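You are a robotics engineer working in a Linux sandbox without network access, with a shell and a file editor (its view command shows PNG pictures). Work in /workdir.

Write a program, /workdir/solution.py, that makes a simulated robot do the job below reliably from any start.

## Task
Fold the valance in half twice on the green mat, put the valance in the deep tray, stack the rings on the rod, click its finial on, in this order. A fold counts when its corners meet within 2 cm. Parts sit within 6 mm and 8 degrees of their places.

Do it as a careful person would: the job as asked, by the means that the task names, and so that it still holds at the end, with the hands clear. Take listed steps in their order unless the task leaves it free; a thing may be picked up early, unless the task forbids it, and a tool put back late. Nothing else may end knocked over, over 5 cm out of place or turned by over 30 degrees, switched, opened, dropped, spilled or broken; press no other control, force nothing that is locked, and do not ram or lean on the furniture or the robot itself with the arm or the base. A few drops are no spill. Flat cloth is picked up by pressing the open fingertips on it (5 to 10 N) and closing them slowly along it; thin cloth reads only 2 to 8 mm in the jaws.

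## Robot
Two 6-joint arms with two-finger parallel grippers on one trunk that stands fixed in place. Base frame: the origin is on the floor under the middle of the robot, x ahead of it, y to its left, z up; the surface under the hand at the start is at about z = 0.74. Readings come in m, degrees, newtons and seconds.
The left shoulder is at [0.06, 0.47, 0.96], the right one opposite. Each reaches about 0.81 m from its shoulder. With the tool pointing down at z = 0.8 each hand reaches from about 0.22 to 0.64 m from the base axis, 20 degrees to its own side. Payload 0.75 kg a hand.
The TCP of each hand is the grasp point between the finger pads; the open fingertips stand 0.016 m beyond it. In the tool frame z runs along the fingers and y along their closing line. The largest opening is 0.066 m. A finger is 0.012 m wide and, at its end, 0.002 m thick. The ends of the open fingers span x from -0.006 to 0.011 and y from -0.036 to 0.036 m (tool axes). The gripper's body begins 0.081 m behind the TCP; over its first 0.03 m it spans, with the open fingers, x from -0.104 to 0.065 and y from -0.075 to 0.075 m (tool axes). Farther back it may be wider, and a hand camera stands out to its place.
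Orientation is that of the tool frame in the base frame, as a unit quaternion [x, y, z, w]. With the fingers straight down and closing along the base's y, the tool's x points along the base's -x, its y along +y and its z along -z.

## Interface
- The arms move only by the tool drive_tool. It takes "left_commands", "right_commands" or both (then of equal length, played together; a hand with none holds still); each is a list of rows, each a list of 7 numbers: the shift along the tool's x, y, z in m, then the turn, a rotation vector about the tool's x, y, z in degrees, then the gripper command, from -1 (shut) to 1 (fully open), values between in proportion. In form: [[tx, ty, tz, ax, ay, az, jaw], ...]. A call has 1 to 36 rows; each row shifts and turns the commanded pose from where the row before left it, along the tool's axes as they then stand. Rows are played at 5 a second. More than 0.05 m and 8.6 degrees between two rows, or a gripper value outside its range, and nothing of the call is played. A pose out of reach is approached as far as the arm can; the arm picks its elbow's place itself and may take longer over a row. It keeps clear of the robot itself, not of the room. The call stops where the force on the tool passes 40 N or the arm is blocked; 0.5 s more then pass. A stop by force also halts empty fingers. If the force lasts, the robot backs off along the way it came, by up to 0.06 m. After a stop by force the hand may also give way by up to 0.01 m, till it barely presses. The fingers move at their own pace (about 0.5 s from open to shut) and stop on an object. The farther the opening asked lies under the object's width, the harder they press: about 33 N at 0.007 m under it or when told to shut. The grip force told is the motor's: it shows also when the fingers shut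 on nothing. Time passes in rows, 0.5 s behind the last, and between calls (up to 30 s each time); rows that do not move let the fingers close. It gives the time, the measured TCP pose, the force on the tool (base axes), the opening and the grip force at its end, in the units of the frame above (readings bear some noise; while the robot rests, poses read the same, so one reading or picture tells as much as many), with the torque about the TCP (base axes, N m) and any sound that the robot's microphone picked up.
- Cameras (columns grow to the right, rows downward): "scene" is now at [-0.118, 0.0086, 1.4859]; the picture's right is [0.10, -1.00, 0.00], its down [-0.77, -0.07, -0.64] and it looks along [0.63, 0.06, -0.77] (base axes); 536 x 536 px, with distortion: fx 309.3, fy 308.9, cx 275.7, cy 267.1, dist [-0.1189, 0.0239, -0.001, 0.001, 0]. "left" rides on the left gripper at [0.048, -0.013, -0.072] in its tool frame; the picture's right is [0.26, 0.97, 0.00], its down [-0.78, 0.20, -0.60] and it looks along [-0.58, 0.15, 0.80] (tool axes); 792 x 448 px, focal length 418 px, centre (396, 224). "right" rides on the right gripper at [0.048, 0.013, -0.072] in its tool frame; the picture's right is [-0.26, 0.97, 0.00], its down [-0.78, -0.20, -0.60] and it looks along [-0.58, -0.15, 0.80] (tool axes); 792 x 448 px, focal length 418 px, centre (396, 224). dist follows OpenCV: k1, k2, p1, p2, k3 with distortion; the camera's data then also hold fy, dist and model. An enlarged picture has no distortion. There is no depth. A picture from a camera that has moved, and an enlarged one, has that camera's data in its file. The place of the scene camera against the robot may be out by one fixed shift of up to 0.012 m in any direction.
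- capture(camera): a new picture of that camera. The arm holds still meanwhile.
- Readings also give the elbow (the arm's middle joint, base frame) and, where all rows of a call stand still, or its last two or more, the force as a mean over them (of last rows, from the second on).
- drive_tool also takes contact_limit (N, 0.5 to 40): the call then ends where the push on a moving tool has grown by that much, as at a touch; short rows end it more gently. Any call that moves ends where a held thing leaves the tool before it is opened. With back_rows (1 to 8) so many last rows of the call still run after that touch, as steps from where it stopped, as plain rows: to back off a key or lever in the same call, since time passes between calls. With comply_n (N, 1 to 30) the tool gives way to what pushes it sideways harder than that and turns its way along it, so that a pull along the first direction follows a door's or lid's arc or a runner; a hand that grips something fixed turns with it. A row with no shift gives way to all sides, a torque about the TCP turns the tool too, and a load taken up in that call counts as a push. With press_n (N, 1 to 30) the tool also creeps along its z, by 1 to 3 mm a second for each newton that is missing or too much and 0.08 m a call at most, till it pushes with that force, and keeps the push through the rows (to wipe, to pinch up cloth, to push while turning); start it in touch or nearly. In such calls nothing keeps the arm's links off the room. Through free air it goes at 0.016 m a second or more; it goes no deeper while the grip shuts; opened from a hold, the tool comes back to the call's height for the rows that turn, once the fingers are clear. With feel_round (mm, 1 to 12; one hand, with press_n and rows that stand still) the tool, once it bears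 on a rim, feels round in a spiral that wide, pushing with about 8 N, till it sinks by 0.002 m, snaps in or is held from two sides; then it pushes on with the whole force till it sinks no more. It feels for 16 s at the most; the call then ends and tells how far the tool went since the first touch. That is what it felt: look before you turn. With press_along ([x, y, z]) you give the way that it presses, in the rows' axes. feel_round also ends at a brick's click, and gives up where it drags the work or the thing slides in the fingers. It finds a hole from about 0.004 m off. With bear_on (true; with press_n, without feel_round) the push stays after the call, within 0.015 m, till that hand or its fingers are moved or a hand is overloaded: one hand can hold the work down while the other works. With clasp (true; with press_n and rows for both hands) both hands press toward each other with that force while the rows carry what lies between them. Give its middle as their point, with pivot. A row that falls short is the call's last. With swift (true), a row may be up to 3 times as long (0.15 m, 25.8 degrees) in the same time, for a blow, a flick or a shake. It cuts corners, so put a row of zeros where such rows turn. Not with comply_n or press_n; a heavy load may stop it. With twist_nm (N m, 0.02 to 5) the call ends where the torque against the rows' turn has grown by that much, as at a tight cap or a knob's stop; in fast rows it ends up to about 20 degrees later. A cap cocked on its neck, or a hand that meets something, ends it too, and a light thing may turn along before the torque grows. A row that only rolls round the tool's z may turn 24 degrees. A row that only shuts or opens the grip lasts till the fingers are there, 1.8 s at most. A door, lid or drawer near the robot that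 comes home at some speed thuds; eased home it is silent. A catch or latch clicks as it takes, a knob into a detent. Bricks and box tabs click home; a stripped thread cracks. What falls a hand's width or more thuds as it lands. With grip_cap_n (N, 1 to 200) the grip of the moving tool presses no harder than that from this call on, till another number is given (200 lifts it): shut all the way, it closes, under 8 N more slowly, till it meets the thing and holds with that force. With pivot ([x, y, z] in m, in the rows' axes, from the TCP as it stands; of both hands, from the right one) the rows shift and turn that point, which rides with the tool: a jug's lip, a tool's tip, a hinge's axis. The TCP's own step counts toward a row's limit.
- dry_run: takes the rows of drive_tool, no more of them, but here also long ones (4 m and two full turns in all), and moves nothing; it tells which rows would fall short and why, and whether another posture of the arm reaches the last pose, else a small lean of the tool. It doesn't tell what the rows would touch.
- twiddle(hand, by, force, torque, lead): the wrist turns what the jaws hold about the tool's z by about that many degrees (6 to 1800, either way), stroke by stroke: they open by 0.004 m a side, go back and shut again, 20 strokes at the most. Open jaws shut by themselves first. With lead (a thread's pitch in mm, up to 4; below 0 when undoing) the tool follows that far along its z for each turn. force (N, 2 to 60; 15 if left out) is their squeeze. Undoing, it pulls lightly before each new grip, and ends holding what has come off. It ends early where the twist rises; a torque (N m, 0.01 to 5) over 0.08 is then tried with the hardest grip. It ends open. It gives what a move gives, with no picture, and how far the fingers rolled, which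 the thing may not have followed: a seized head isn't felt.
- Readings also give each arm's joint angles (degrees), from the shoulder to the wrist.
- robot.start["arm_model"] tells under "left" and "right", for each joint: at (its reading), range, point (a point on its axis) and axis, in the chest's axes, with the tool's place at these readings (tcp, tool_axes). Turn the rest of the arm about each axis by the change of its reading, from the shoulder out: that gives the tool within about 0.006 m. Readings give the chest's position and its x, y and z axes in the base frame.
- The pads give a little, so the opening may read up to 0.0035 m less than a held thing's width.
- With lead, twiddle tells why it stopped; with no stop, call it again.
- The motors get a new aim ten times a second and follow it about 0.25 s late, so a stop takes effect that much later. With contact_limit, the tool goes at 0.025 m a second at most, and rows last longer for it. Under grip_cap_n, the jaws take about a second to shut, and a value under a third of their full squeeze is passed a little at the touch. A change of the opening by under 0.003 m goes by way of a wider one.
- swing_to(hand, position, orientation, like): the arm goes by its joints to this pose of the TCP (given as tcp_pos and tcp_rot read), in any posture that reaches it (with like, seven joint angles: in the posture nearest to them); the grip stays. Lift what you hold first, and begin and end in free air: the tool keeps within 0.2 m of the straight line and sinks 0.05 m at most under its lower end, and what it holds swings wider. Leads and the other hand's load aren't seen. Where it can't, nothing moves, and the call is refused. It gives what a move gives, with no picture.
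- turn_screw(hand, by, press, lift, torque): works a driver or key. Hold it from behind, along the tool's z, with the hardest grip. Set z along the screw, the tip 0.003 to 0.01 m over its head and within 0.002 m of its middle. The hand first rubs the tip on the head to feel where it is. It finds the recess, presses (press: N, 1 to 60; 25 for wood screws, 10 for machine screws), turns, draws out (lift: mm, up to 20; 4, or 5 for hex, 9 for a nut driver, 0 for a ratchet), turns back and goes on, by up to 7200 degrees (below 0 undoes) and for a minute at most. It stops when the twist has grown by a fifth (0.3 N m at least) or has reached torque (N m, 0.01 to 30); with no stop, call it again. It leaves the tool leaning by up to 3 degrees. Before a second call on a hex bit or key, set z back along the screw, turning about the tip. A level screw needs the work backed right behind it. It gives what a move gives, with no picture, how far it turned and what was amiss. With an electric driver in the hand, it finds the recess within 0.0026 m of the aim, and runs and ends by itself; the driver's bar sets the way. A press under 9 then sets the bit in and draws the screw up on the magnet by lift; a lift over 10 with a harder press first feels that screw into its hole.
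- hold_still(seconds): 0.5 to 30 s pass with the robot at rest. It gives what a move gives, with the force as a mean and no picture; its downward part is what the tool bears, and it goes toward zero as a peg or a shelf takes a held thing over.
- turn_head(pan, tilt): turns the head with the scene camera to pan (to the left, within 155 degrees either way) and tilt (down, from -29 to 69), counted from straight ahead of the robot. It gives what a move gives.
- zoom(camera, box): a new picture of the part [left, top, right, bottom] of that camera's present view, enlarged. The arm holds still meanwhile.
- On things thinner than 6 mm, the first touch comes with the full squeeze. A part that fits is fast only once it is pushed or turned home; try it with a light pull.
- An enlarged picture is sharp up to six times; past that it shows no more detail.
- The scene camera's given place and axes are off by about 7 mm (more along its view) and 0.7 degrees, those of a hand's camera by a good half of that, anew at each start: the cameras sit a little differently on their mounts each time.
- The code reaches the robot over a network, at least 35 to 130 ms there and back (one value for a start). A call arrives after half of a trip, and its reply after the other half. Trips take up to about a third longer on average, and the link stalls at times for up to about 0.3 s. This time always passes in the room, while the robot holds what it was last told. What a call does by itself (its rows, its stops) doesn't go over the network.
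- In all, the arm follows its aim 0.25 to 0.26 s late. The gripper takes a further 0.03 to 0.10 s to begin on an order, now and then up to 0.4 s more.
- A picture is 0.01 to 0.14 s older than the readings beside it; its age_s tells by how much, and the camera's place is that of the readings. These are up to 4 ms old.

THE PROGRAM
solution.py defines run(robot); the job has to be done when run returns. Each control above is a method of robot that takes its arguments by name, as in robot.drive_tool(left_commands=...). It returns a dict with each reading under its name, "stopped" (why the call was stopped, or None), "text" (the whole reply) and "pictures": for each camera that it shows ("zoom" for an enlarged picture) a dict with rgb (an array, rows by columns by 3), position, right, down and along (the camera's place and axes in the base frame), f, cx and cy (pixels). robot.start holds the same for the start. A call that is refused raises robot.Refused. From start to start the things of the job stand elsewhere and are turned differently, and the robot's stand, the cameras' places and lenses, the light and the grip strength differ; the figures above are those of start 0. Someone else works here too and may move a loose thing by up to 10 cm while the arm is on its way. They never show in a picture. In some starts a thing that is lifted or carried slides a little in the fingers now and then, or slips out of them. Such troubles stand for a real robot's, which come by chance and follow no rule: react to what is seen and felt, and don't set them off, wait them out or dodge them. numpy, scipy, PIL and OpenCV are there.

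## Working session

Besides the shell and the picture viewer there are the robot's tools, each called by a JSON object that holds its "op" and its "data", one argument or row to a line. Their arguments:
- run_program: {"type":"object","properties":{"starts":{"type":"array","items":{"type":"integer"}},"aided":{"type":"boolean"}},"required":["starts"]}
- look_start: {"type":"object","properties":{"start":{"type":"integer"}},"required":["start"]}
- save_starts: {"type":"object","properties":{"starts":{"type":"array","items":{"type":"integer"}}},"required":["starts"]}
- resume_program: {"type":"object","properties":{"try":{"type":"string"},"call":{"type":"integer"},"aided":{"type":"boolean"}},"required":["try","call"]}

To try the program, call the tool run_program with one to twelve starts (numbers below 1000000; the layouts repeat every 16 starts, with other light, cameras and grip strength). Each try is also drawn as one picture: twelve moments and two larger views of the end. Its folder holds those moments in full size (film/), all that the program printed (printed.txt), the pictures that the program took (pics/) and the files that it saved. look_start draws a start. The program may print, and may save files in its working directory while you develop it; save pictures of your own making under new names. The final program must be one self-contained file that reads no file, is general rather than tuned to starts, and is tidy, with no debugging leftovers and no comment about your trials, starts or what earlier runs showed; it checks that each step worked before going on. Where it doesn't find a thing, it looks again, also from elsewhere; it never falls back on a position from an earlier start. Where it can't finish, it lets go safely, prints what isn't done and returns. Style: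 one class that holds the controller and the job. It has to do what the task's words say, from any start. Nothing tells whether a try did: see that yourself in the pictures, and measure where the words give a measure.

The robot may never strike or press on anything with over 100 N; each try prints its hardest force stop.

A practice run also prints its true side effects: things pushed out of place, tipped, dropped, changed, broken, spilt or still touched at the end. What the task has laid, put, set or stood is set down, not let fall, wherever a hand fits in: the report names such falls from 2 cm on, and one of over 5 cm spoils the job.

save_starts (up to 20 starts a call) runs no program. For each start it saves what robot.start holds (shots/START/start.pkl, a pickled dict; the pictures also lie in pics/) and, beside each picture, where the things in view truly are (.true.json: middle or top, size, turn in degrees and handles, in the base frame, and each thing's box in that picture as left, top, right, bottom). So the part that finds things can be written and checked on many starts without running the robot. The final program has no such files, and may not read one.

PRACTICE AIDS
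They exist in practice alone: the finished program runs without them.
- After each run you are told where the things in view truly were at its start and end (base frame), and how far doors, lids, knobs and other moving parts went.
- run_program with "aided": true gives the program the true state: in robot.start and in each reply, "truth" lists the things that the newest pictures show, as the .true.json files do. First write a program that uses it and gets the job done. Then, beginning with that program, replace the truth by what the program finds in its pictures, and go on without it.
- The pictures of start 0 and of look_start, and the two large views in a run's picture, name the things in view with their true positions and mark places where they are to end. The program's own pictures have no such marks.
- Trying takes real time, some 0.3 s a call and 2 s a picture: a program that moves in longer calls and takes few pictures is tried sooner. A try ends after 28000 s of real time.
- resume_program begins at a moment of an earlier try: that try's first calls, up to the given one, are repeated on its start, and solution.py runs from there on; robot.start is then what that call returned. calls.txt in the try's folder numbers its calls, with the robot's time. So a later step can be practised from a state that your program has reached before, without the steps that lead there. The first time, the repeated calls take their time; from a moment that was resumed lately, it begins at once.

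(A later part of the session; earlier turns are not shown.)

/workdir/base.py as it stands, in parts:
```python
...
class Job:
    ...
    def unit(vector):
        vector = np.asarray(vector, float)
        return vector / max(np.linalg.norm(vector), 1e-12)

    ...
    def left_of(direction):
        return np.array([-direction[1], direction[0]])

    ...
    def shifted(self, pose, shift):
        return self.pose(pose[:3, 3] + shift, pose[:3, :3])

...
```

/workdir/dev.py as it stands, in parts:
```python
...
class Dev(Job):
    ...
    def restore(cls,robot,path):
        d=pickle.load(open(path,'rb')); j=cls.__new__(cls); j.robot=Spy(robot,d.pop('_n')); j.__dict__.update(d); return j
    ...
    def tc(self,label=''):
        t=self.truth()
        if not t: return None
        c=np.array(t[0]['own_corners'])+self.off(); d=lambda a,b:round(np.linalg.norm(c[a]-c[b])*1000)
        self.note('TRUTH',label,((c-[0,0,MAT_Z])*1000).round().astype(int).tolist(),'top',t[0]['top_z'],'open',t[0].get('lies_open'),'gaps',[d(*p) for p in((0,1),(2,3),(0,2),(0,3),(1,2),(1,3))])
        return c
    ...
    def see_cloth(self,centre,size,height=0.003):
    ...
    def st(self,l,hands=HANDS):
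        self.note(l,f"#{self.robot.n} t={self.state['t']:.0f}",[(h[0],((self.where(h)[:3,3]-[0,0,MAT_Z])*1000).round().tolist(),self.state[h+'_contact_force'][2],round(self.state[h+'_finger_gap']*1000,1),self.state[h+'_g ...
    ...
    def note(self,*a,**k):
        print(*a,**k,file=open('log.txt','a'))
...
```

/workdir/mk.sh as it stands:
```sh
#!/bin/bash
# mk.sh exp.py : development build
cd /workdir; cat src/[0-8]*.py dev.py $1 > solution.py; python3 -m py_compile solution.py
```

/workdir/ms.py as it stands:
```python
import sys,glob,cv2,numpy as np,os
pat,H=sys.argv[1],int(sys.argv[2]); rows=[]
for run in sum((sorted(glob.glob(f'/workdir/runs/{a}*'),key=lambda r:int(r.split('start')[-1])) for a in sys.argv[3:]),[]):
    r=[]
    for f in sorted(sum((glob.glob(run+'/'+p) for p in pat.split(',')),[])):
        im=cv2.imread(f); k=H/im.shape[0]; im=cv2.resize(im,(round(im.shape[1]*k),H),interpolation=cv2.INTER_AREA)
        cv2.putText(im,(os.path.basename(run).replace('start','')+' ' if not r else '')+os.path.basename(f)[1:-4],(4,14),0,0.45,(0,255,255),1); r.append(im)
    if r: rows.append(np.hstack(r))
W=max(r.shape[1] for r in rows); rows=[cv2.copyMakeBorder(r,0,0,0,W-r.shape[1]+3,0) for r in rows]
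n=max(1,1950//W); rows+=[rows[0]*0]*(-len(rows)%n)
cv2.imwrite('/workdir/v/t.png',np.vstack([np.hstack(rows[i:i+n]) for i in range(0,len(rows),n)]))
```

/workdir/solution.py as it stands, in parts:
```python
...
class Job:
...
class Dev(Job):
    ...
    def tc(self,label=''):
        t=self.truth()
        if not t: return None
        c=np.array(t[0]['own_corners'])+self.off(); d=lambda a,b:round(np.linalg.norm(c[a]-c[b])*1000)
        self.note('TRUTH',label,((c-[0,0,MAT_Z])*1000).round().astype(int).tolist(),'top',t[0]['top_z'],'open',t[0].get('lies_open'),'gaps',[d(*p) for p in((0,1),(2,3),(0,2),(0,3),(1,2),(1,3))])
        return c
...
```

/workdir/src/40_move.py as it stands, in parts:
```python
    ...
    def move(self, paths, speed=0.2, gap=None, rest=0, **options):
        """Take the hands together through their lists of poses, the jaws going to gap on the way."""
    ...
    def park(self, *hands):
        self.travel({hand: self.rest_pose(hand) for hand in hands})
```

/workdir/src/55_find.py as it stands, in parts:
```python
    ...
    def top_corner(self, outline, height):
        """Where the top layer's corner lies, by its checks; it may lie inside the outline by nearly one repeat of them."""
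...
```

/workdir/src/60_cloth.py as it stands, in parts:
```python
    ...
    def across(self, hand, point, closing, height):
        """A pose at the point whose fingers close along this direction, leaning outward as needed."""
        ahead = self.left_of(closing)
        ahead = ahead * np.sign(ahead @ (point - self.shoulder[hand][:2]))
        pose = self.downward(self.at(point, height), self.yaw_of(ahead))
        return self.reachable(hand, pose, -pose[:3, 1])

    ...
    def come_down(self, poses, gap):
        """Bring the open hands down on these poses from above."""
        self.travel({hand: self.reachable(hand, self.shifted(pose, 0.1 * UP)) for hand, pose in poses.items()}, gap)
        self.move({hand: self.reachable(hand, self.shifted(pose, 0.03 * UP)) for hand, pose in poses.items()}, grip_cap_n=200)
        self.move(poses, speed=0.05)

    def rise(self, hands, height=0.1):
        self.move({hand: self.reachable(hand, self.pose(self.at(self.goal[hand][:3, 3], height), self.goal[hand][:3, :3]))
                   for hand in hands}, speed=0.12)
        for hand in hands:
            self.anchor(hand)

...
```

{"op": "run_program", "data": {
  "starts": [0,1,3,4,6,7,9,10,11,13,14,15],
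  "aided": true
}}

```text
start 0: the program ran to its end; ended at 186 s after 98 calls; force stops 0; side effects: none; picture: runs/068_start0/film.png
truly, at the start (base frame, m): valance middle [0.434, 0.061, 0.746], its own corners [[0.379, 0.039, 0.742], [0.331, -0.185, 0.745], [0.425, 0.087, 0.754], [0.553, 0.305, 0.742]], 60% lying open; green mat top [0.612, 0.069, 0.74], turned -90.0 degrees; order tray top [0.427, -0.34, 0.745], turned -102.0 degrees; curtain ring rod middle [0.562, 0.37, 0.785], turned -88.0 degrees; curtain ring middle [0.291, 0.534, 0.745], turned 118.0 degrees; curtain ring middle [0.272, 0.398, 0.75], turned 27.0 degrees; curtain ring middle [0.337, 0.41, 0.75], turned -87.0 degrees; curtain ring middle [0.424, 0.552, 0.745], turned 167.0 degrees; curtain ring middle [0.554, 0.462, 0.745], turned -69.0 degrees; ball finial middle [0.478, 0.454, 0.755], turned -60.0 degrees; curtain ring tray middle [0.337, 0.375, 0.744], turned -87.0 degrees; deep tray middle [0.427, -0.34, 0.755], turned -102.0 degrees
truly, at the end (base frame, m): valance middle [0.435, -0.344, 0.749], its own corners [[0.328, -0.244, 0.746], [0.333, -0.244, 0.748], [0.34, -0.234, 0.746], [0.342, -0.249, 0.754]], 26% lying open; green mat top [0.612, 0.069, 0.74], turned -90.0 degrees; order tray top [0.428, -0.342, 0.745], turned -102.0 degrees; curtain ring rod middle [0.562, 0.37, 0.785], turned -88.0 degrees; curtain ring middle [0.291, 0.534, 0.745], turned 118.0 degrees; curtain ring middle [0.272, 0.398, 0.75], turned 27.0 degrees; curtain ring middle [0.337, 0.41, 0.75], turned -87.0 degrees; curtain ring middle [0.424, 0.552, 0.745], turned 167.0 degrees; curtain ring middle [0.554, 0.462, 0.745], turned -69.0 degrees; ball finial middle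 [0.478, 0.454, 0.755], turned -60.0 degrees; curtain ring tray middle [0.337, 0.375, 0.744], turned -87.0 degrees; hem guide middle [0.275, -0.614, 0.748], turned -90.0 degrees; bobbin case middle [0.35, -0.57, 0.747], turned -90.0 degrees; deep tray middle [0.428, -0.342, 0.755], turned -102.0 degrees; wound bobbin middle [0.35, -0.64, 0.746], turned -90.0 degrees; bobbin cover middle [0.445, -0.575, 0.758], turned -90.0 degrees

start 1: the program ran to its end; ended at 203 s after 101 calls; force stops 0; side effects: none; picture: runs/068_start1/film.png
truly, at the start (base frame, m): valance middle [0.434, 0.012, 0.746], its own corners [[0.379, -0.011, 0.742], [0.331, -0.234, 0.745], [0.425, 0.038, 0.754], [0.553, 0.255, 0.742]], 60% lying open; green mat top [0.612, 0.019, 0.74], turned -90.0 degrees; order tray top [0.424, -0.367, 0.745], turned -87.0 degrees; curtain ring rod middle [0.518, 0.31, 0.785], turned -88.0 degrees; curtain ring middle [0.314, 0.292, 0.75], turned 15.0 degrees; curtain ring middle [0.425, 0.269, 0.75], turned -77.0 degrees; curtain ring middle [0.402, 0.348, 0.75], turned -133.0 degrees; curtain ring middle [0.417, 0.468, 0.745], turned -103.0 degrees; curtain ring middle [0.626, 0.294, 0.745], turned 119.0 degrees; ball finial middle [0.306, 0.545, 0.755], turned 1.0 degrees; curtain ring tray middle [0.35, 0.316, 0.744], turned -91.0 degrees; deep tray middle [0.424, -0.367, 0.755], turned -87.0 degrees
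truly, at the end (base frame, m): valance middle [0.433, -0.375, 0.749], its own corners [[0.305, -0.306, 0.746], [0.311, -0.306, 0.748], [0.311, -0.298, 0.748], [0.32, -0.302, 0.753]], 26% lying open; green mat top [0.612, 0.019, 0.74], turned -90.0 degrees; order tray top [0.423, -0.37, 0.745], turned -88.0 degrees; curtain ring rod middle [0.518, 0.31, 0.785], turned -88.0 degrees; curtain ring middle [0.314, 0.292, 0.75], turned 15.0 degrees; curtain ring middle [0.425, 0.269, 0.75], turned -77.0 degrees; curtain ring middle [0.402, 0.348, 0.75], turned -133.0 degrees; curtain ring middle [0.417, 0.468, 0.745], turned -103.0 degrees; curtain ring middle [0.626, 0.294, 0.745], turned 119.0 degrees; ball finial middle [0.306, 0.545, 0.755], turned 1.0 degrees; curtain ring tray middle [0.35, 0.316, 0.744], turned -91.0 degrees; deep tray middle [0.423, -0.37, 0.755], turned -88.0 degrees; bobbin case middle [0.35, -0.62, 0.747], turned -90.0 degrees; hem guide middle [0.275, -0.664, 0.748], turned -90.0 degrees; bobbin cover middle [0.445, -0.625, 0.758], turned -90.0 degrees; wound bobbin middle [0.35, -0.69, 0.746], turned -90.0 degrees

start 3: the program ran to its end; ended at 186 s after 98 calls; force stops 0; side effects: none; picture: runs/068_start3/film.png
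truly, at the start (base frame, m): valance middle [0.434, 0.011, 0.746], its own corners [[0.379, -0.011, 0.742], [0.331, -0.235, 0.745], [0.425, 0.037, 0.754], [0.553, 0.255, 0.742]], 60% lying open; green mat top [0.612, 0.019, 0.74], turned -90.0 degrees; order tray top [0.405, -0.377, 0.745], turned -94.0 degrees; curtain ring rod middle [0.578, 0.329, 0.785], turned 2.0 degrees; curtain ring middle [0.475, 0.334, 0.745], turned -103.0 degrees; curtain ring middle [0.293, 0.354, 0.75], turned -135.0 degrees; curtain ring middle [0.377, 0.345, 0.75], turned 83.0 degrees; curtain ring middle [0.345, 0.507, 0.745], turned -121.0 degrees; curtain ring middle [0.486, 0.406, 0.745], turned -55.0 degrees; ball finial middle [0.347, 0.269, 0.76], turned -165.0 degrees; curtain ring tray middle [0.328, 0.318, 0.744], turned -85.0 degrees; deep tray middle [0.405, -0.377, 0.755], turned -94.0 degrees
truly, at the end (base frame, m): valance middle [0.408, -0.378, 0.749], its own corners [[0.286, -0.3, 0.746], [0.291, -0.299, 0.748], [0.289, -0.292, 0.749], [0.302, -0.298, 0.752]], 26% lying open; green mat top [0.612, 0.019, 0.74], turned -90.0 degrees; order tray top [0.405, -0.377, 0.745], turned -94.0 degrees; curtain ring rod middle [0.578, 0.329, 0.785], turned 2.0 degrees; curtain ring middle [0.475, 0.334, 0.745], turned -103.0 degrees; curtain ring middle [0.293, 0.354, 0.75], turned -135.0 degrees; curtain ring middle [0.377, 0.345, 0.75], turned 83.0 degrees; curtain ring middle [0.345, 0.507, 0.745], turned -121.0 degrees; curtain ring middle [0.486, 0.406, 0.745], turned -55.0 degrees; ball finial middle [0.347, 0.269, 0.76], turned -165.0 degrees; curtain ring tray middle [0.328, 0.318, 0.744], turned -85.0 degrees; deep tray middle [0.405, -0.377, 0.755], turned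 -94.0 degrees; bobbin case middle [0.35, -0.62, 0.747], turned -90.0 degrees; hem guide middle [0.275, -0.664, 0.748], turned -90.0 degrees; bobbin cover middle [0.445, -0.625, 0.758], turned -90.0 degrees; wound bobbin middle [0.35, -0.69, 0.746], turned -90.0 degrees

start 4: the program ran to its end; ended at 186 s after 98 calls; force stops 0; side effects: none; picture: runs/068_start4/film.png
truly, at the start (base frame, m): valance middle [0.434, 0.011, 0.746], its own corners [[0.379, -0.011, 0.742], [0.331, -0.235, 0.745], [0.425, 0.037, 0.754], [0.553, 0.255, 0.742]], 60% lying open; green mat top [0.612, 0.019, 0.74], turned -90.0 degrees; curtain ring rod middle [0.509, 0.308, 0.785], turned -93.0 degrees; curtain ring middle [0.266, 0.476, 0.745], turned 109.0 degrees; curtain ring middle [0.514, 0.398, 0.745], turned -169.0 degrees; curtain ring middle [0.595, 0.374, 0.745], turned -69.0 degrees; curtain ring middle [0.309, 0.332, 0.75], turned -82.0 degrees; curtain ring middle [0.349, 0.44, 0.745], turned 33.0 degrees; ball finial middle [0.427, 0.483, 0.755], turned 74.0 degrees; curtain ring tray middle [0.319, 0.312, 0.744], turned -89.0 degrees
truly, at the end (base frame, m): valance middle [0.422, -0.4, 0.749], its own corners [[0.297, -0.324, 0.746], [0.305, -0.324, 0.748], [0.305, -0.316, 0.749], [0.317, -0.318, 0.752]], 26% lying open; green mat top [0.612, 0.019, 0.74], turned -90.0 degrees; order tray top [0.415, -0.394, 0.745], turned -90.0 degrees; curtain ring rod middle [0.509, 0.308, 0.785], turned -93.0 degrees; curtain ring middle [0.266, 0.476, 0.745], turned 109.0 degrees; curtain ring middle [0.514, 0.398, 0.745], turned -169.0 degrees; curtain ring middle [0.595, 0.374, 0.745], turned -69.0 degrees; curtain ring middle [0.309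, 0.332, 0.75], turned -82.0 degrees; curtain ring middle [0.349, 0.44, 0.745], turned 33.0 degrees; ball finial middle [0.427, 0.483, 0.755], turned 74.0 degrees; curtain ring tray middle [0.319, 0.312, 0.744], turned -89.0 degrees; deep tray middle [0.415, -0.394, 0.755], turned -90.0 degrees; bobbin case middle [0.35, -0.62, 0.747], turned -90.0 degrees; hem guide middle [0.275, -0.664, 0.748], turned -90.0 degrees; bobbin cover middle [0.445, -0.625, 0.758], turned -90.0 degrees; wound bobbin middle [0.35, -0.69, 0.746], turned -90.0 degrees

start 6: the program ran to its end; ended at 192 s after 98 calls; force stops 0; side effects: none; picture: runs/068_start6/film.png
truly, at the start (base frame, m): valance middle [0.483, 0.112, 0.746], its own corners [[0.429, 0.089, 0.742], [0.381, -0.134, 0.745], [0.475, 0.138, 0.754], [0.603, 0.356, 0.742]], 60% lying open; green mat top [0.662, 0.119, 0.74], turned -90.0 degrees; order tray top [0.496, -0.274, 0.745], turned -95.0 degrees; curtain ring rod middle [0.617, 0.416, 0.785], turned -116.0 degrees; curtain ring middle [0.31, 0.45, 0.75], turned -90.0 degrees; curtain ring middle [0.484, 0.541, 0.745], turned -103.0 degrees; curtain ring middle [0.311, 0.38, 0.75], turned -69.0 degrees; curtain ring middle [0.363, 0.548, 0.745], turned -85.0 degrees; curtain ring middle [0.575, 0.513, 0.745], turned 91.0 degrees; ball finial middle [0.436, 0.362, 0.76], turned -115.0 degrees; curtain ring tray middle [0.38, 0.415, 0.744], turned -90.0 degrees; deep tray middle [0.496, -0.274, 0.755], turned -95.0 degrees
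truly, at the end (base frame, m): valance middle [0.503, -0.278, 0.749], its own corners [[0.387, -0.188, 0.746], [0.391, -0.194, 0.748], [0.391, -0.186, 0.748], [0.393, -0.205, 0.753]], 26% lying open; green mat top [0.662, 0.119, 0.74], turned -90.0 degrees; order tray top [0.496, -0.272, 0.745], turned -95.0 degrees; curtain ring rod middle [0.617, 0.416, 0.785], turned -116.0 degrees; curtain ring middle [0.31, 0.45, 0.75], turned -90.0 degrees; curtain ring middle [0.484, 0.541, 0.745], turned -103.0 degrees; curtain ring middle [0.311, 0.38, 0.75], turned -69.0 degrees; curtain ring middle [0.363, 0.548, 0.745], turned -85.0 degrees; curtain ring middle [0.575, 0.513, 0.745], turned 91.0 degrees; ball finial middle [0.436, 0.362, 0.76], turned -115.0 degrees; hem guide middle [0.325, -0.564, 0.748], turned -90.0 degrees; curtain ring tray middle [0.38, 0.415, 0.744], turned -90.0 degrees; bobbin case middle [0.4, -0.52, 0.747], turned -90.0 degrees; wound bobbin middle [0.4, -0.59, 0.746], turned -90.0 degrees; guide thumb nut middle [0.32, -0.655, 0.745], turned -90.0 degrees; bobbin cover middle [0.495, -0.525, 0.758], turned -90.0 degrees

start 7: the program ran to its end; ended at 183 s after 101 calls; force stops 0; side effects: none; picture: runs/068_start7/film.png
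truly, at the start (base frame, m): valance middle [0.484, 0.061, 0.746], its own corners [[0.429, 0.039, 0.742], [0.381, -0.185, 0.745], [0.475, 0.087, 0.754], [0.603, 0.305, 0.742]], 60% lying open; green mat top [0.662, 0.069, 0.74], turned -90.0 degrees; order tray top [0.481, -0.342, 0.745], turned -92.0 degrees; curtain ring rod middle [0.572, 0.378, 0.785], turned -83.0 degrees; curtain ring middle [0.331, 0.412, 0.75], turned -101.0 degrees; curtain ring middle [0.531, 0.566, 0.745], turned -132.0 degrees; curtain ring middle [0.535, 0.462, 0.745], turned -94.0 degrees; curtain ring middle [0.406, 0.329, 0.75], turned 119.0 degrees; curtain ring middle [0.435, 0.403, 0.75], turned 25.0 degrees; ball finial middle [0.68, 0.358, 0.755], turned -26.0 degrees; curtain ring tray middle [0.381, 0.369, 0.744], turned -101.0 degrees; deep tray middle [0.481, -0.342, 0.755], turned -92.0 degrees
truly, at the end (base frame, m): valance middle [0.483, -0.344, 0.749], its own corners [[0.356, -0.269, 0.746], [0.361, -0.27, 0.749], [0.369, -0.259, 0.748], [0.377, -0.264, 0.753]], 26% lying open; green mat top [0.662, 0.069, 0.74], turned -90.0 degrees; order tray top [0.477, -0.339, 0.745], turned -92.0 degrees; curtain ring rod middle [0.572, 0.378, 0.785], turned -83.0 degrees; curtain ring middle [0.331, 0.412, 0.75], turned -101.0 degrees; curtain ring middle [0.531, 0.566, 0.745], turned -132.0 degrees; curtain ring middle [0.535, 0.462, 0.745], turned -94.0 degrees; curtain ring middle [0.406, 0.329, 0.75], turned 119.0 degrees; curtain ring middle [0.435, 0.403, 0.75], turned 25.0 degrees; ball finial middle [0.68, 0.358, 0.755], turned -26.0 degrees; curtain ring tray middle [0.381, 0.369, 0.744], turned -101.0 degrees; hem guide middle [0.325, -0.614, 0.748], turned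 -90.0 degrees; bobbin case middle [0.4, -0.57, 0.747], turned -90.0 degrees; deep tray middle [0.477, -0.339, 0.755], turned -92.0 degrees; wound bobbin middle [0.4, -0.64, 0.746], turned -90.0 degrees; bobbin cover middle [0.495, -0.575, 0.758], turned -90.0 degrees
OUT OF REACH 83
OUT OF REACH 84

start 9: the program ran to its end; ended at 199 s after 101 calls; force stops 0; side effects: none; picture: runs/068_start9/film.png
truly, at the start (base frame, m): valance middle [0.434, 0.012, 0.746], its own corners [[0.379, -0.011, 0.742], [0.331, -0.234, 0.745], [0.425, 0.038, 0.754], [0.553, 0.255, 0.742]], 60% lying open; green mat top [0.612, 0.019, 0.74], turned -90.0 degrees; order tray top [0.433, -0.38, 0.745], turned -98.0 degrees; curtain ring rod middle [0.514, 0.314, 0.785], turned -89.0 degrees; curtain ring middle [0.412, 0.452, 0.745], turned -120.0 degrees; curtain ring middle [0.328, 0.283, 0.75], turned 123.0 degrees; curtain ring middle [0.358, 0.569, 0.745], turned 171.0 degrees; curtain ring middle [0.52, 0.408, 0.745], turned -6.0 degrees; curtain ring middle [0.613, 0.26, 0.745], turned -108.0 degrees; ball finial middle [0.257, 0.308, 0.76], turned -91.0 degrees; curtain ring tray middle [0.341, 0.322, 0.744], turned -94.0 degrees; deep tray middle [0.433, -0.38, 0.755], turned -98.0 degrees
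truly, at the end (base frame, m): valance middle [0.433, -0.381, 0.749], its own corners [[0.311, -0.297, 0.746], [0.319, -0.298, 0.748], [0.322, -0.29, 0.748], [0.33, -0.296, 0.751]], 26% lying open; green mat top [0.612, 0.019, 0.74], turned -90.0 degrees; order tray top [0.431, -0.38, 0.745], turned -98.0 degrees; curtain ring rod middle [0.514, 0.314, 0.785], turned -89.0 degrees; curtain ring middle [0.412, 0.452, 0.745], turned -120.0 degrees; curtain ring middle [0.328, 0.283, 0.75], turned 123.0 degrees; curtain ring middle [0.358, 0.569, 0.745], turned 171.0 degrees; curtain ring middle [0.52, 0.408, 0.745], turned -6.0 degrees; curtain ring middle [0.613, 0.26, 0.745], turned -108.0 degrees; ball finial middle [0.257, 0.308, 0.76], turned -91.0 degrees; curtain ring tray middle [0.341, 0.322, 0.744], turned -94.0 degrees; deep tray middle [0.431, -0.38, 0.755], turned -98.0 degrees; bobbin case middle [0.35, -0.62, 0.747], turned -90.0 degrees; hem guide middle [0.275, -0.664, 0.748], turned -90.0 degrees; bobbin cover middle [0.445, -0.625, 0.758], turned -90.0 degrees; wound bobbin middle [0.35, -0.69, 0.746], turned -90.0 degrees

start 10: the program ran to its end; ended at 226 s after 115 calls; force stops 0; side effects: none; picture: runs/068_start10/film.png
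truly, at the start (base frame, m): valance middle [0.433, 0.112, 0.746], its own corners [[0.379, 0.089, 0.742], [0.331, -0.134, 0.745], [0.425, 0.138, 0.754], [0.553, 0.355, 0.742]], 60% lying open; green mat top [0.612, 0.119, 0.74], turned -90.0 degrees; order tray top [0.423, -0.28, 0.745], turned -83.0 degrees; curtain ring rod middle [0.515, 0.41, 0.785], turned -90.0 degrees; curtain ring middle [0.393, 0.452, 0.75], turned -167.0 degrees; curtain ring middle [0.272, 0.369, 0.75], turned -84.0 degrees; curtain ring middle [0.336, 0.447, 0.75], turned -84.0 degrees; curtain ring middle [0.271, 0.567, 0.745], turned 139.0 degrees; curtain ring middle [0.544, 0.495, 0.745], turned -46.0 degrees; ball finial middle [0.446, 0.615, 0.755], turned -19.0 degrees; curtain ring tray middle [0.338, 0.412, 0.744], turned -84.0 degrees; deep tray middle [0.423, -0.28, 0.755], turned -83.0 degrees
truly, at the end (base frame, m): valance middle [0.428, -0.283, 0.749], its own corners [[0.294, -0.221, 0.746], [0.301, -0.22, 0.75], [0.304, -0.211, 0.751], [0.312, -0.216, 0.756]], 27% lying open; green mat top [0.612, 0.119, 0.74], turned -90.0 degrees; order tray top [0.421, -0.28, 0.745], turned -83.0 degrees; curtain ring rod middle [0.515, 0.41, 0.785], turned -90.0 degrees; curtain ring middle [0.393, 0.452, 0.75], turned -167.0 degrees; curtain ring middle [0.272, 0.369, 0.75], turned -84.0 degrees; curtain ring middle [0.336, 0.447, 0.75], turned -84.0 degrees; curtain ring middle [0.271, 0.567, 0.745], turned 139.0 degrees; curtain ring middle [0.544, 0.495, 0.745], turned -46.0 degrees; ball finial middle [0.446, 0.615, 0.755], turned -19.0 degrees; curtain ring tray middle [0.338, 0.412, 0.744], turned -84.0 degrees; hem guide middle [0.275, -0.564, 0.748], turned -90.0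 degrees; bobbin case middle [0.35, -0.52, 0.747], turned -90.0 degrees; wound bobbin middle [0.35, -0.59, 0.746], turned -90.0 degrees; bobbin cover middle [0.445, -0.525, 0.758], turned -90.0 degrees; guide thumb nut middle [0.27, -0.655, 0.745], turned -90.0 degrees
OUT OF REACH 98

start 11: the program ran to its end; ended at 206 s after 108 calls; force stops 0; side effects: none; picture: runs/068_start11/film.png
truly, at the start (base frame, m): valance middle [0.434, 0.011, 0.746], its own corners [[0.379, -0.011, 0.742], [0.331, -0.235, 0.745], [0.425, 0.037, 0.754], [0.553, 0.255, 0.742]], 60% lying open; green mat top [0.612, 0.019, 0.74], turned -90.0 degrees; order tray top [0.428, -0.372, 0.745], turned -94.0 degrees; curtain ring rod middle [0.569, 0.324, 0.785], turned 2.0 degrees; curtain ring middle [0.308, 0.503, 0.745], turned 86.0 degrees; curtain ring middle [0.259, 0.285, 0.75], turned -83.0 degrees; curtain ring middle [0.252, 0.367, 0.75], turned 97.0 degrees; curtain ring middle [0.482, 0.349, 0.745], turned 53.0 degrees; curtain ring middle [0.546, 0.498, 0.745], turned -42.0 degrees; ball finial middle [0.325, 0.295, 0.76], turned -115.0 degrees; curtain ring tray middle [0.324, 0.329, 0.744], turned -83.0 degrees; deep tray middle [0.428, -0.372, 0.755], turned -94.0 degrees
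truly, at the end (base frame, m): valance middle [0.436, -0.38, 0.749], its own corners [[0.313, -0.295, 0.746], [0.321, -0.295, 0.748], [0.328, -0.288, 0.748], [0.336, -0.295, 0.752]], 27% lying open; green mat top [0.612, 0.019, 0.74], turned -90.0 degrees; order tray top [0.428, -0.374, 0.745], turned -95.0 degrees; curtain ring rod middle [0.569, 0.324, 0.785], turned 2.0 degrees; curtain ring middle [0.308, 0.503, 0.745], turned 86.0 degrees; curtain ring middle [0.259, 0.285, 0.75], turned -83.0 degrees; curtain ring middle [0.252, 0.367, 0.75], turned 97.0 degrees; curtain ring middle [0.482, 0.349, 0.745], turned 53.0 degrees; curtain ring middle [0.546, 0.498, 0.745], turned -42.0 degrees; ball finial middle [0.325, 0.295, 0.76], turned -115.0 degrees; curtain ring tray middle [0.324, 0.329, 0.744], turned -83.0 degrees; deep tray middle [0.428, -0.374, 0.755], turned -95.0 degrees; bobbin case middle [0.35, -0.62, 0.747], turned -90.0 degrees; hem guide middle [0.275, -0.664, 0.748], turned -90.0 degrees; bobbin cover middle [0.445, -0.625, 0.758], turned -90.0 degrees; wound bobbin middle [0.35, -0.69, 0.746], turned -90.0 degrees

start 13: the program ran to its end; ended at 206 s after 108 calls; force stops 0; side effects: none; picture: runs/068_start13/film.png
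truly, at the start (base frame, m): valance middle [0.434, 0.111, 0.746], its own corners [[0.379, 0.089, 0.742], [0.331, -0.135, 0.745], [0.425, 0.137, 0.754], [0.553, 0.355, 0.742]], 60% lying open; green mat top [0.612, 0.119, 0.74], turned -90.0 degrees; order tray top [0.385, -0.279, 0.745], turned -94.0 degrees; curtain ring rod middle [0.517, 0.483, 0.785], turned -1.0 degrees; curtain ring middle [0.392, 0.601, 0.745], turned 141.0 degrees; curtain ring middle [0.273, 0.375, 0.75], turned -85.0 degrees; curtain ring middle [0.422, 0.373, 0.75], turned 163.0 degrees; curtain ring middle [0.622, 0.487, 0.745], turned -118.0 degrees; curtain ring middle [0.531, 0.391, 0.745], turned -131.0 degrees; ball finial middle [0.282, 0.552, 0.755], turned -98.0 degrees; curtain ring tray middle [0.34, 0.415, 0.744], turned -85.0 degrees; deep tray middle [0.385, -0.279, 0.755], turned -94.0 degrees
truly, at the end (base frame, m): valance middle [0.387, -0.284, 0.749], its own corners [[0.261, -0.206, 0.746], [0.27, -0.208, 0.748], [0.272, -0.196, 0.746], [0.283, -0.2, 0.754]], 26% lying open; green mat top [0.612, 0.119, 0.74], turned -90.0 degrees; order tray top [0.385, -0.278, 0.745], turned -94.0 degrees; curtain ring rod middle [0.517, 0.483, 0.785], turned -1.0 degrees; curtain ring middle [0.392, 0.601, 0.745], turned 141.0 degrees; curtain ring middle [0.273, 0.375, 0.75], turned -85.0 degrees; curtain ring middle [0.422, 0.373, 0.75], turned 163.0 degrees; curtain ring middle [0.622, 0.487, 0.745], turned -118.0 degrees; curtain ring middle [0.531, 0.391, 0.745], turned -131.0 degrees; ball finial middle [0.282, 0.552, 0.755], turned -98.0 degrees; curtain ring tray middle [0.34, 0.415, 0.744], turned -85.0 degrees; hem guide middle [0.275, -0.564, 0.748], turned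 -90.0 degrees; bobbin case middle [0.35, -0.52, 0.747], turned -90.0 degrees; wound bobbin middle [0.35, -0.59, 0.746], turned -90.0 degrees; deep tray middle [0.385, -0.278, 0.755], turned -94.0 degrees; bobbin cover middle [0.445, -0.525, 0.758], turned -90.0 degrees

start 14: the program ran to its end; ended at 226 s after 115 calls; force stops 0; side effects: none; picture: runs/068_start14/film.png
truly, at the start (base frame, m): valance middle [0.434, 0.011, 0.746], its own corners [[0.379, -0.011, 0.742], [0.331, -0.235, 0.745], [0.425, 0.037, 0.754], [0.553, 0.255, 0.742]], 60% lying open; green mat top [0.612, 0.019, 0.74], turned -90.0 degrees; order tray top [0.446, -0.391, 0.745], turned -81.0 degrees; curtain ring rod middle [0.626, 0.327, 0.785], turned -22.0 degrees; curtain ring middle [0.261, 0.346, 0.75], turned -89.0 degrees; curtain ring middle [0.406, 0.343, 0.75], turned 44.0 degrees; curtain ring middle [0.512, 0.278, 0.745], turned -179.0 degrees; curtain ring middle [0.495, 0.364, 0.745], turned 14.0 degrees; curtain ring middle [0.397, 0.484, 0.745], turned -44.0 degrees; ball finial middle [0.253, 0.275, 0.76], turned 163.0 degrees; curtain ring tray middle [0.331, 0.313, 0.744], turned -89.0 degrees; deep tray middle [0.446, -0.391, 0.755], turned -81.0 degrees
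truly, at the end (base frame, m): valance middle [0.453, -0.394, 0.749], its own corners [[0.316, -0.338, 0.746], [0.325, -0.337, 0.751], [0.327, -0.326, 0.75], [0.337, -0.335, 0.758]], 27% lying open; green mat top [0.612, 0.019, 0.74], turned -90.0 degrees; order tray top [0.446, -0.39, 0.745], turned -81.0 degrees; curtain ring rod middle [0.626, 0.327, 0.785], turned -22.0 degrees; curtain ring middle [0.261, 0.346, 0.75], turned -89.0 degrees; curtain ring middle [0.406, 0.343, 0.75], turned 44.0 degrees; curtain ring middle [0.512, 0.278, 0.745], turned -179.0 degrees; curtain ring middle [0.495, 0.364, 0.745], turned 14.0 degrees; curtain ring middle [0.397, 0.484, 0.745], turned -44.0 degrees; ball finial middle [0.253, 0.275, 0.76], turned 163.0 degrees; curtain ring tray middle [0.331, 0.313, 0.744], turned -89.0 degrees; deep tray middle [0.446, -0.39, 0.755], turned -81.0 degrees; bobbin case middle [0.35, -0.62, 0.747], turned -90.0 degrees; hem guide middle [0.275, -0.664, 0.748], turned -90.0 degrees; bobbin cover middle [0.445, -0.625, 0.758], turned -90.0 degrees; wound bobbin middle [0.35, -0.69, 0.746], turned -90.0 degrees

start 15: the program ran to its end; ended at 226 s after 126 calls; force stops 0; side effects: none; picture: runs/068_start15/film.png
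truly, at the start (base frame, m): valance middle [0.415, 0.013, 0.746], its own corners [[0.36, -0.009, 0.742], [0.313, -0.233, 0.745], [0.407, 0.04, 0.755], [0.532, 0.258, 0.742]], 60% lying open; green mat top [0.612, 0.019, 0.74], turned -90.0 degrees; order tray top [0.387, -0.39, 0.745], turned -88.0 degrees; curtain ring rod middle [0.521, 0.307, 0.785], turned -87.0 degrees; curtain ring middle [0.317, 0.298, 0.75], turned -21.0 degrees; curtain ring middle [0.247, 0.295, 0.75], turned -88.0 degrees; curtain ring middle [0.382, 0.31, 0.75], turned -12.0 degrees; curtain ring middle [0.479, 0.386, 0.745], turned -172.0 degrees; curtain ring middle [0.613, 0.345, 0.745], turned 119.0 degrees; ball finial middle [0.379, 0.488, 0.755], turned -105.0 degrees; curtain ring tray middle [0.315, 0.333, 0.744], turned -88.0 degrees; deep tray middle [0.387, -0.39, 0.755], turned -88.0 degrees
truly, at the end (base frame, m): valance middle [0.396, -0.389, 0.749], its own corners [[0.273, -0.311, 0.746], [0.279, -0.315, 0.748], [0.279, -0.309, 0.749], [0.28, -0.323, 0.754]], 26% lying open; green mat top [0.612, 0.019, 0.74], turned -90.0 degrees; order tray top [0.391, -0.389, 0.745], turned -88.0 degrees; curtain ring rod middle [0.521, 0.307, 0.785], turned -87.0 degrees; curtain ring middle [0.317, 0.298, 0.75], turned -21.0 degrees; curtain ring middle [0.247, 0.295, 0.75], turned -88.0 degrees; curtain ring middle [0.382, 0.31, 0.75], turned -12.0 degrees; curtain ring middle [0.479, 0.386, 0.745], turned -172.0 degrees; curtain ring middle [0.613, 0.345, 0.745], turned 119.0 degrees; ball finial middle [0.379, 0.488, 0.755], turned -105.0 degrees; curtain ring tray middle [0.315, 0.333, 0.744], turned -88.0 degrees; deep tray middle [0.391, -0.389, 0.755], turned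 -88.0 degrees; bobbin case middle [0.35, -0.62, 0.747], turned -90.0 degrees; hem guide middle [0.275, -0.664, 0.748], turned -90.0 degrees; bobbin cover middle [0.445, -0.625, 0.758], turned -90.0 degrees; wound bobbin middle [0.35, -0.69, 0.746], turned -90.0 degrees
```

```bash
cd /workdir; python3 rel.py f1,f2,in 068; grep -h '^top\|^bare' runs/068*/log.txt | tr '\n' ';' | sed 's/bare [^;]*;/&\n/g'; python3 ms.py 's*cloth.png,s*failed.png' 155 068
```

```text
068_0 in:1 | f1 A-B -6,-5 D-C 3,-9 =10 | f2 x-4,0,-4,8 y-6,-4,6,4 =17 sc9.7/4.6 | in x-8,-2,3,8 y-3,-2,10,-5 =18
068_1  | f1 A-B -4,-6 D-C 2,-8 =8 | f2 x-6,0,-2,8 y-5,-2,5,2 =18 sc6.5/4.3 | in x-7,-1,-1,8 y-3,-3,5,0 =17
068_3 in:1 | f1 A-B -5,-3 D-C 1,-8 =9 | f2 x-4,2,-6,8 y-5,-2,5,1 =14 sc6.6/2.1 | in x-6,0,-3,10 y-2,-2,6,0 =17
068_4  | f1 A-B -4,-8 D-C 1,-7 =10 | f2 x-6,2,-4,8 y-8,-2,6,2 =19 sc8.4/3.2 | in x-9,-1,-2,11 y-4,-3,4,2 =22
068_6 in:1 | f1 A-B -5,-6 D-C 2,-9 =10 | f2 x-1,1,-3,2 y4,-2,4,-6 =12 sc7.8/4.9 | in x-4,0,0,2 y5,-1,7,-12 =20
068_7  | f1 A-B -2,-7 D-C 0,-9 =9 | f2 x-10,-2,2,10 y-7,-2,7,3 =24 sc5.3/3.7 | in x-10,-4,2,12 y-4,-4,7,2 =23 OOR
068_9 in:1 | f1 A-B -12,-5 D-C 0,-8 =13 | f2 x-9,2,0,8 y-7,-3,6,3 =20 sc4.6/2.3 | in x-9,-1,1,10 y-3,-3,5,1 =20
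068_10  | f1 A-B -8,-2 D-C -3,-6 =9 | f2 x-4,2,-2,4 y-4,-2,4,2 =14 sc8.1/5.0 | in x-9,-2,2,10 y-2,-2,6,0 =22 OOR
068_11  | f1 A-B -11,0 D-C 2,-5 =12 | f2 x-6,0,-2,8 y-4,-2,4,2 =17 sc8.0/4.6 | in x-12,-4,4,12 y-3,-2,5,-1 =24
068_13 in:1 | f1 A-B -7,-4 D-C -1,-8 =8 | f2 x-10,2,-1,10 y-8,-5,8,5 =25 sc5.9/4.0 | in x-10,-1,0,11 y-4,-5,6,3 =24
068_14  | f1 A-B -10,-7 D-C 1,-10 =13 | f2 x-8,4,-4,6 y-6,-9,8,7 =25 sc6.9/3.8 | in x-11,-1,1,10 y-2,-3,8,-3 =25
068_15 in:1 | f1 A-B -5,-9 D-C -4,-11 =12 | f2 x-6,4,0,2 y-2,4,6,-8 =15 sc6.0/5.0 | in x-5,1,1,2 y4,-1,5,-9 =17
top 0.99 2.0 15.0 0.0025;top 0.99 5.0 8.0 0.0025;bare 0.013;
top 0.99 1.9 16.9 0.0025;top 0.99 5.0 6.0 0.0025;bare 0.013;
top 0.98 -3.7 13.8 0.0025;top 0.99 -1.6 10.9 0.0025;top 0.98 -2.0 9.0 0.0025;top 0.99 -1.0 6.0 0.0035;bare 0.01;
top 0.99 0.8 16.0 0.0025;top 0.99 3.5 9.8 0.0025;top 0.99 4.2 3.8 0.0025;bare 0.012;
top 0.68 7.0 15.0 0.0025;top 0.99 -1.4 11.1 0.0025;top 0.99 1.0 7.0 0.0025;bare 0.011;
top 0.96 -2.0 19.1 0.0025;top 0.98 -1.1 17.1 0.0025;top 0.98 3.5 9.8 0.0025;top 0.98 2.9 8.7 0.0025;bare 0.011;
top 0.95 -3.7 13.8 0.0025;top 0.98 -3.0 11.0 0.0025;top 0.98 -1.5 10.1 0.0025;top 0.98 -1.5 10.1 0.001;top 0.98 -1.5 10.1 -0.0005;top 0.98 0.0 9.0 -0.002;bare 0.011;
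top 0.99 3.0 15.0 0.0025;top 0.99 4.0 7.0 0.0025;bare 0.014;
top 0.99 -0.0 13.0 0.0025;top 0.99 2.0 7.0 0.0025;bare 0.013;
top 0.99 1.0 15.0 0.0025;top 0.99 4.0 8.0 0.0025;bare 0.012;
top 0.98 2.0 11.0 0.0025;top 0.98 4.0 8.0 0.0025;bare 0.013;
top 0.99 1.0 13.0 0.0025;top 0.99 3.0 6.0 0.0025;bare 0.01;
```

```bash
cd /workdir; grep -h CHECKPOINT runs/068_start13/log.txt | tr '\n' ';'; grep -h -B1 TEXT runs/068_start{7,10}/log.txt | grep -A1 'reach\|STOP' | cut -c1-220 | grep -B1 reach; cat > e47.py <<'E'
def run(robot):
    j=Dev.restore(robot,'/workdir/runs/068_start13/ck_fold2.pkl'); self=j
    def look():
        outline=j.see_cloth((0.38,j.lane+0.08),0.4)
        corners = self.corners(outline); ahead=j.unit(corners[2]-corners[3])
        s,top=j.top_corner(outline,0.008); j.note('top',round(s,2),(top-corners[3])*1000)
        return ahead,j.tc('x')[3,:2]
    j.stage='f2'; ahead,top=look()
    for n,(h,k,a) in enumerate([(0.008,0.0,0.012),(0.006,0.0,0.012),(0.006,0.4,0.012)]):
        left=j.left_of(ahead); way=j.unit(-ahead+k*left)
        p=j.across('left',top+0.03*ahead-0.02*left,left,h); j.come_down({'left':p},0.012); j.st('on',['left'])
        j.move({'left':j.shifted(p,np.r_[a*way,0])},speed=0.02,rest=1); j.st('dragged',['left'])
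        j.rise(['left']); j.park('left')
        j.stage='f2'+'bcdef'[n]; ahead,top=look()
E
./mk.sh e47.py; python3 - <<'E'
import glob,pickle,cv2,numpy as np
ims=[]
for r in (0,3,6,7,13,14):
    fs=sorted(glob.glob(f'/workdir/runs/068_start{r}/s*_cloth.png'))
    ims.append(np.vstack([cv2.resize(cv2.imread(f),(320,320),interpolation=cv2.INTER_AREA) for f in fs[-2:]]))
cv2.imwrite('/workdir/v/t.png',np.hstack(ims))
E
```

```text
CHECKPOINT cal call 22 t 17.4;CHECKPOINT flat call 37 t 52.8;CHECKPOINT fold1 call 49 t 80.7;CHECKPOINT even call 64 t 101.5;CHECKPOINT fold2 call 76 t 139.1;CHECKPOINT tray call 108 t 206.3;STOP #83 t=148 r n=7 at [490.3  33.    3.6] err [  1.5 -10.1   2.2] [-0.   3.4  0.4] F [-1.0, -2.2, 0.9] gap 21.1 0.0  
    TEXT ['right hand out of reach, approached as far as the arm can: row 3 (row 3: the arm would meet the other arm; short by 0.004 m and 0.0 degrees)']
--
STOP #84 t=149 r n=2 at [490.3  35.2   5.2] err [ 1.4 -7.9  3.8] [0.3 3.2 0.6] F [-3.1, -3.1, 3.4] gap 6.4 6.2  
    TEXT ['right hand out of reach, approached as far as the arm can: row 1 (row 1: the arm would meet the other arm; short by 0.022 m and 5.0 degrees)']
--
STOP #98 t=192 r n=2 at [486.   56.7   9.8] err [ 6.8 -2.6  8.4] [ 0.6  0.3 -0.4] F [-2.6, -1.9, 2.0] gap 5.3 10.3  
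    TEXT ['right hand out of reach, approached as far as the arm can: row 1 (row 1: the arm would meet the other arm; short by 0.009 m and 1.0 degrees)']
```

View /workdir/v/t.png

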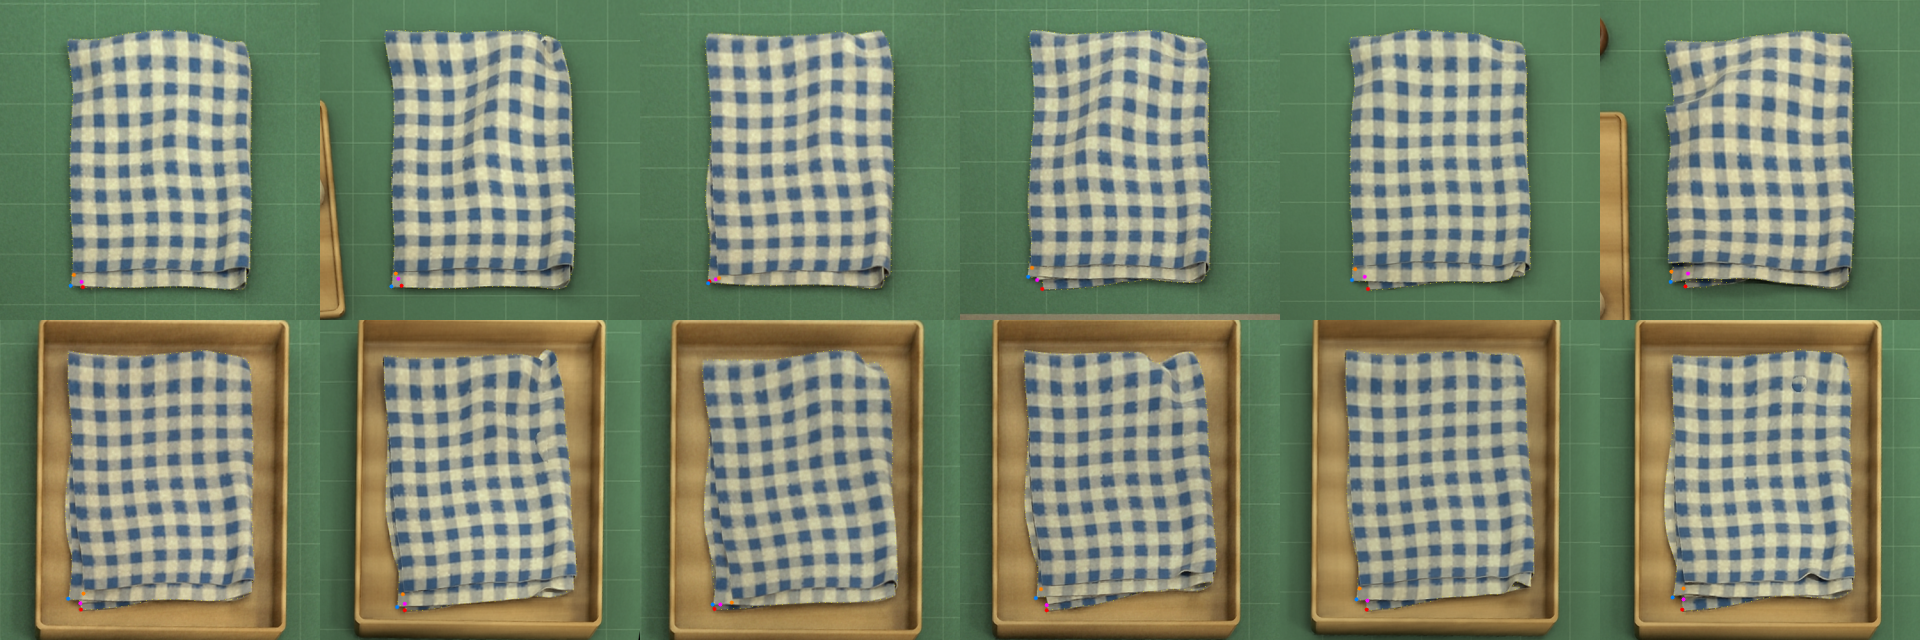

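{"op": "resume_program", "data": {
  "try": "068_start13",
  "call": 76,
  "aided": true
}}

```text
start 13: the program ran to its end; ended at 168 s after 22 calls; force stops 0; side effects: none; picture: runs/069_start13/film.png
truly, at the start (base frame, m): valance middle [0.434, 0.111, 0.746], its own corners [[0.379, 0.089, 0.742], [0.331, -0.135, 0.745], [0.425, 0.137, 0.754], [0.553, 0.355, 0.742]], 60% lying open; green mat top [0.612, 0.119, 0.74], turned -90.0 degrees; order tray top [0.385, -0.279, 0.745], turned -94.0 degrees; curtain ring rod middle [0.517, 0.483, 0.785], turned -1.0 degrees; curtain ring middle [0.392, 0.601, 0.745], turned 141.0 degrees; curtain ring middle [0.273, 0.375, 0.75], turned -85.0 degrees; curtain ring middle [0.422, 0.373, 0.75], turned 163.0 degrees; curtain ring middle [0.622, 0.487, 0.745], turned -118.0 degrees; curtain ring middle [0.531, 0.391, 0.745], turned -131.0 degrees; ball finial middle [0.282, 0.552, 0.755], turned -98.0 degrees; curtain ring tray middle [0.34, 0.415, 0.744], turned -85.0 degrees; deep tray middle [0.385, -0.279, 0.755], turned -94.0 degrees
truly, at the end (base frame, m): valance middle [0.385, 0.114, 0.745], its own corners [[0.262, 0.184, 0.741], [0.272, 0.187, 0.743], [0.266, 0.2, 0.741], [0.266, 0.195, 0.745]], 26% lying open; green mat top [0.612, 0.119, 0.74], turned -90.0 degrees; order tray top [0.385, -0.279, 0.745], turned -94.0 degrees; curtain ring rod middle [0.517, 0.483, 0.785], turned -1.0 degrees; curtain ring middle [0.392, 0.601, 0.745], turned 141.0 degrees; curtain ring middle [0.273, 0.375, 0.75], turned -85.0 degrees; curtain ring middle [0.422, 0.373, 0.75], turned 163.0 degrees; curtain ring middle [0.622, 0.487, 0.745], turned -118.0 degrees; curtain ring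 middle [0.531, 0.391, 0.745], turned -131.0 degrees; ball finial middle [0.282, 0.552, 0.755], turned -98.0 degrees; curtain ring tray middle [0.34, 0.415, 0.744], turned -85.0 degrees; hem guide middle [0.275, -0.564, 0.748], turned -90.0 degrees; bobbin case middle [0.35, -0.52, 0.747], turned -90.0 degrees; wound bobbin middle [0.35, -0.59, 0.746], turned -90.0 degrees; bobbin cover middle [0.445, -0.525, 0.758], turned -90.0 degrees; deep tray middle [0.385, -0.279, 0.755], turned -94.0 degrees
```

```bash
cd /workdir; grep -hv '^corners\|TRUTH x' runs/069*/log.txt| cut -c1-140
```

```text
TRUTH f2 [[257, 179, 1], [269, 182, 3], [266, 195, 1], [277, 192, 7]] top 0.769 open 0.26 gaps [13, 13, 18, 25, 13, 13]
top 0.99 [13.  -2.9]
on #80 t=144 [('l', [306.0, 173.0, 7.0], 1.1, 12.4, 0.1)]
dragged #81 t=146 [('l', [295.0, 173.0, 6.0], -2.0, 12.4, 0.0)]
TRUTH f2b [[257, 179, 1], [269, 182, 3], [266, 195, 1], [275, 192, 7]] top 0.769 open 0.26 gaps [13, 11, 18, 23, 13, 12]
top 0.99 [10.3 -4.3]
on #87 t=154 [('l', [304.0, 173.0, 5.0], 2.6, 12.4, 0.7)]
dragged #88 t=155 [('l', [293.0, 172.0, 5.0], -0.9, 12.4, 0.1)]
TRUTH f2c [[256, 178, 1], [267, 181, 3], [263, 194, 1], [269, 190, 7]] top 0.768 open 0.26 gaps [12, 9, 17, 19, 14, 10]
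top 0.99 [ 7.5 -5.4]
on #94 t=163 [('l', [299.0, 170.0, 6.0], 0.9, 12.4, 0.0)]
dragged #95 t=164 [('l', [288.0, 174.0, 5.0], -0.8, 12.4, 0.1)]
TRUTH f2d [[256, 179, 1], [266, 182, 3], [260, 195, 1], [260, 190, 5]] top 0.768 open 0.26 gaps [11, 6, 16, 12, 14, 10]
top 0.98 [ 2.4 -3.8]
```

```bash
cd /workdir; cat > off1.py <<'E'
import glob,pickle,sys,numpy as np,cv2
exec(open('/workdir/solution.py').read().split('def run(robot)')[0])
class R: start=None; Refused=Exception
def load(run,ck='flat'):
    j=Dev.restore(R,f'{run}/ck_{ck}.pkl'); j.note=lambda *a,**k:None; return j
def views(run):
    for f in sorted(glob.glob(run+'/s*_cloth.pkl')):
        v,t,o=pickle.load(open(f,'rb')); t=[x for x in t or [] if x['name']=='valance']
        if t: yield f,v,np.array(t[0]['own_corners'])+o,t[0]
def outline_of(j,v,centre,size,height):
    j.scene_view=lambda *a:v
    return Job.see_cloth(j,centre,size,height)
E
cat > t1.py <<'E'
exec(open('off1.py').read())
for run in sorted(glob.glob('runs/068*')):
    j=load(run); out=[run[-2:]]
    for f,v,c,t in views(run):
        if t['lies_open']>0.35: continue
        floor=0.005*(c[0,2]>0.744)
        o=outline_of(j,v,np.array(t['centre'][:2]),0.4,floor+0.003); k=j.corners(o); a=j.unit(k[2]-k[3]); l=j.left_of(a)
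        n=o[np.linalg.norm(o-k[3],axis=1)<0.022]; b=(n@a).min()*a+(n@l).max()*l
        rel=np.c_[(c[:,:2]-b)@a,(b-c[:,:2])@l]*1000
        out.append(f"| {rel.round().astype(int).tolist()} L {(k[2]-c[3,:2])@a*1000:.0f} W {(c[3,:2]-k[0])@l*1000:.0f}".replace(', ',','))
    print(*out)
E
python3 t1.py
```

```text
t0 | [[2,12],[7,11],[3,0],[14,3]] L 234 W 170 | [[0,12],[6,11],[11,-1],[16,14]] L 238 W 165
t1 | [[2,10],[9,7],[6,0],[17,4]] L 232 W 169 | [[1,6],[7,6],[7,-2],[16,4]] L 236 W 172
10 | [[1,8],[8,6],[3,1],[10,3]] L 234 W 169 | [[1,7],[8,7],[12,-1],[20,5]] L 238 W 172
11 | [[2,8],[9,7],[6,0],[17,3]] L 234 W 170 | [[1,7],[9,6],[17,-1],[24,6]] L 238 W 170
13 | [[2,16],[14,13],[11,0],[22,3]] L 233 W 174 | [[1,9],[10,11],[12,0],[23,4]] L 238 W 171
14 | [[2,16],[14,19],[6,2],[16,3]] L 222 W 168 | [[1,8],[11,9],[14,-2],[22,10]] L 234 W 168
15 | [[1,10],[10,4],[7,1],[8,15]] L 234 W 169 | [[1,0],[7,5],[7,-1],[8,13]] L 242 W 162
t3 | [[3,9],[10,7],[2,-1],[15,4]] L 237 W 169 | [[2,6],[8,7],[5,-2],[18,5]] L 238 W 170
t4 | [[2,14],[10,8],[5,0],[17,4]] L 234 W 170 | [[1,7],[9,6],[9,-1],[21,2]] L 237 W 171
t6 | [[3,2],[5,8],[1,1],[6,11]] L 237 W 159 | [[1,1],[5,7],[5,-1],[6,18]] L 238 W 161
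t7 | [[1,14],[10,9],[12,0],[22,4]] L 233 W 169 | [[1,9],[6,9],[14,-1],[23,5]] L 238 W 169
t9 | [[2,14],[13,10],[11,1],[19,4]] L 233 W 167 | [[2,6],[10,7],[13,-1],[21,4]] L 243 W 172
```

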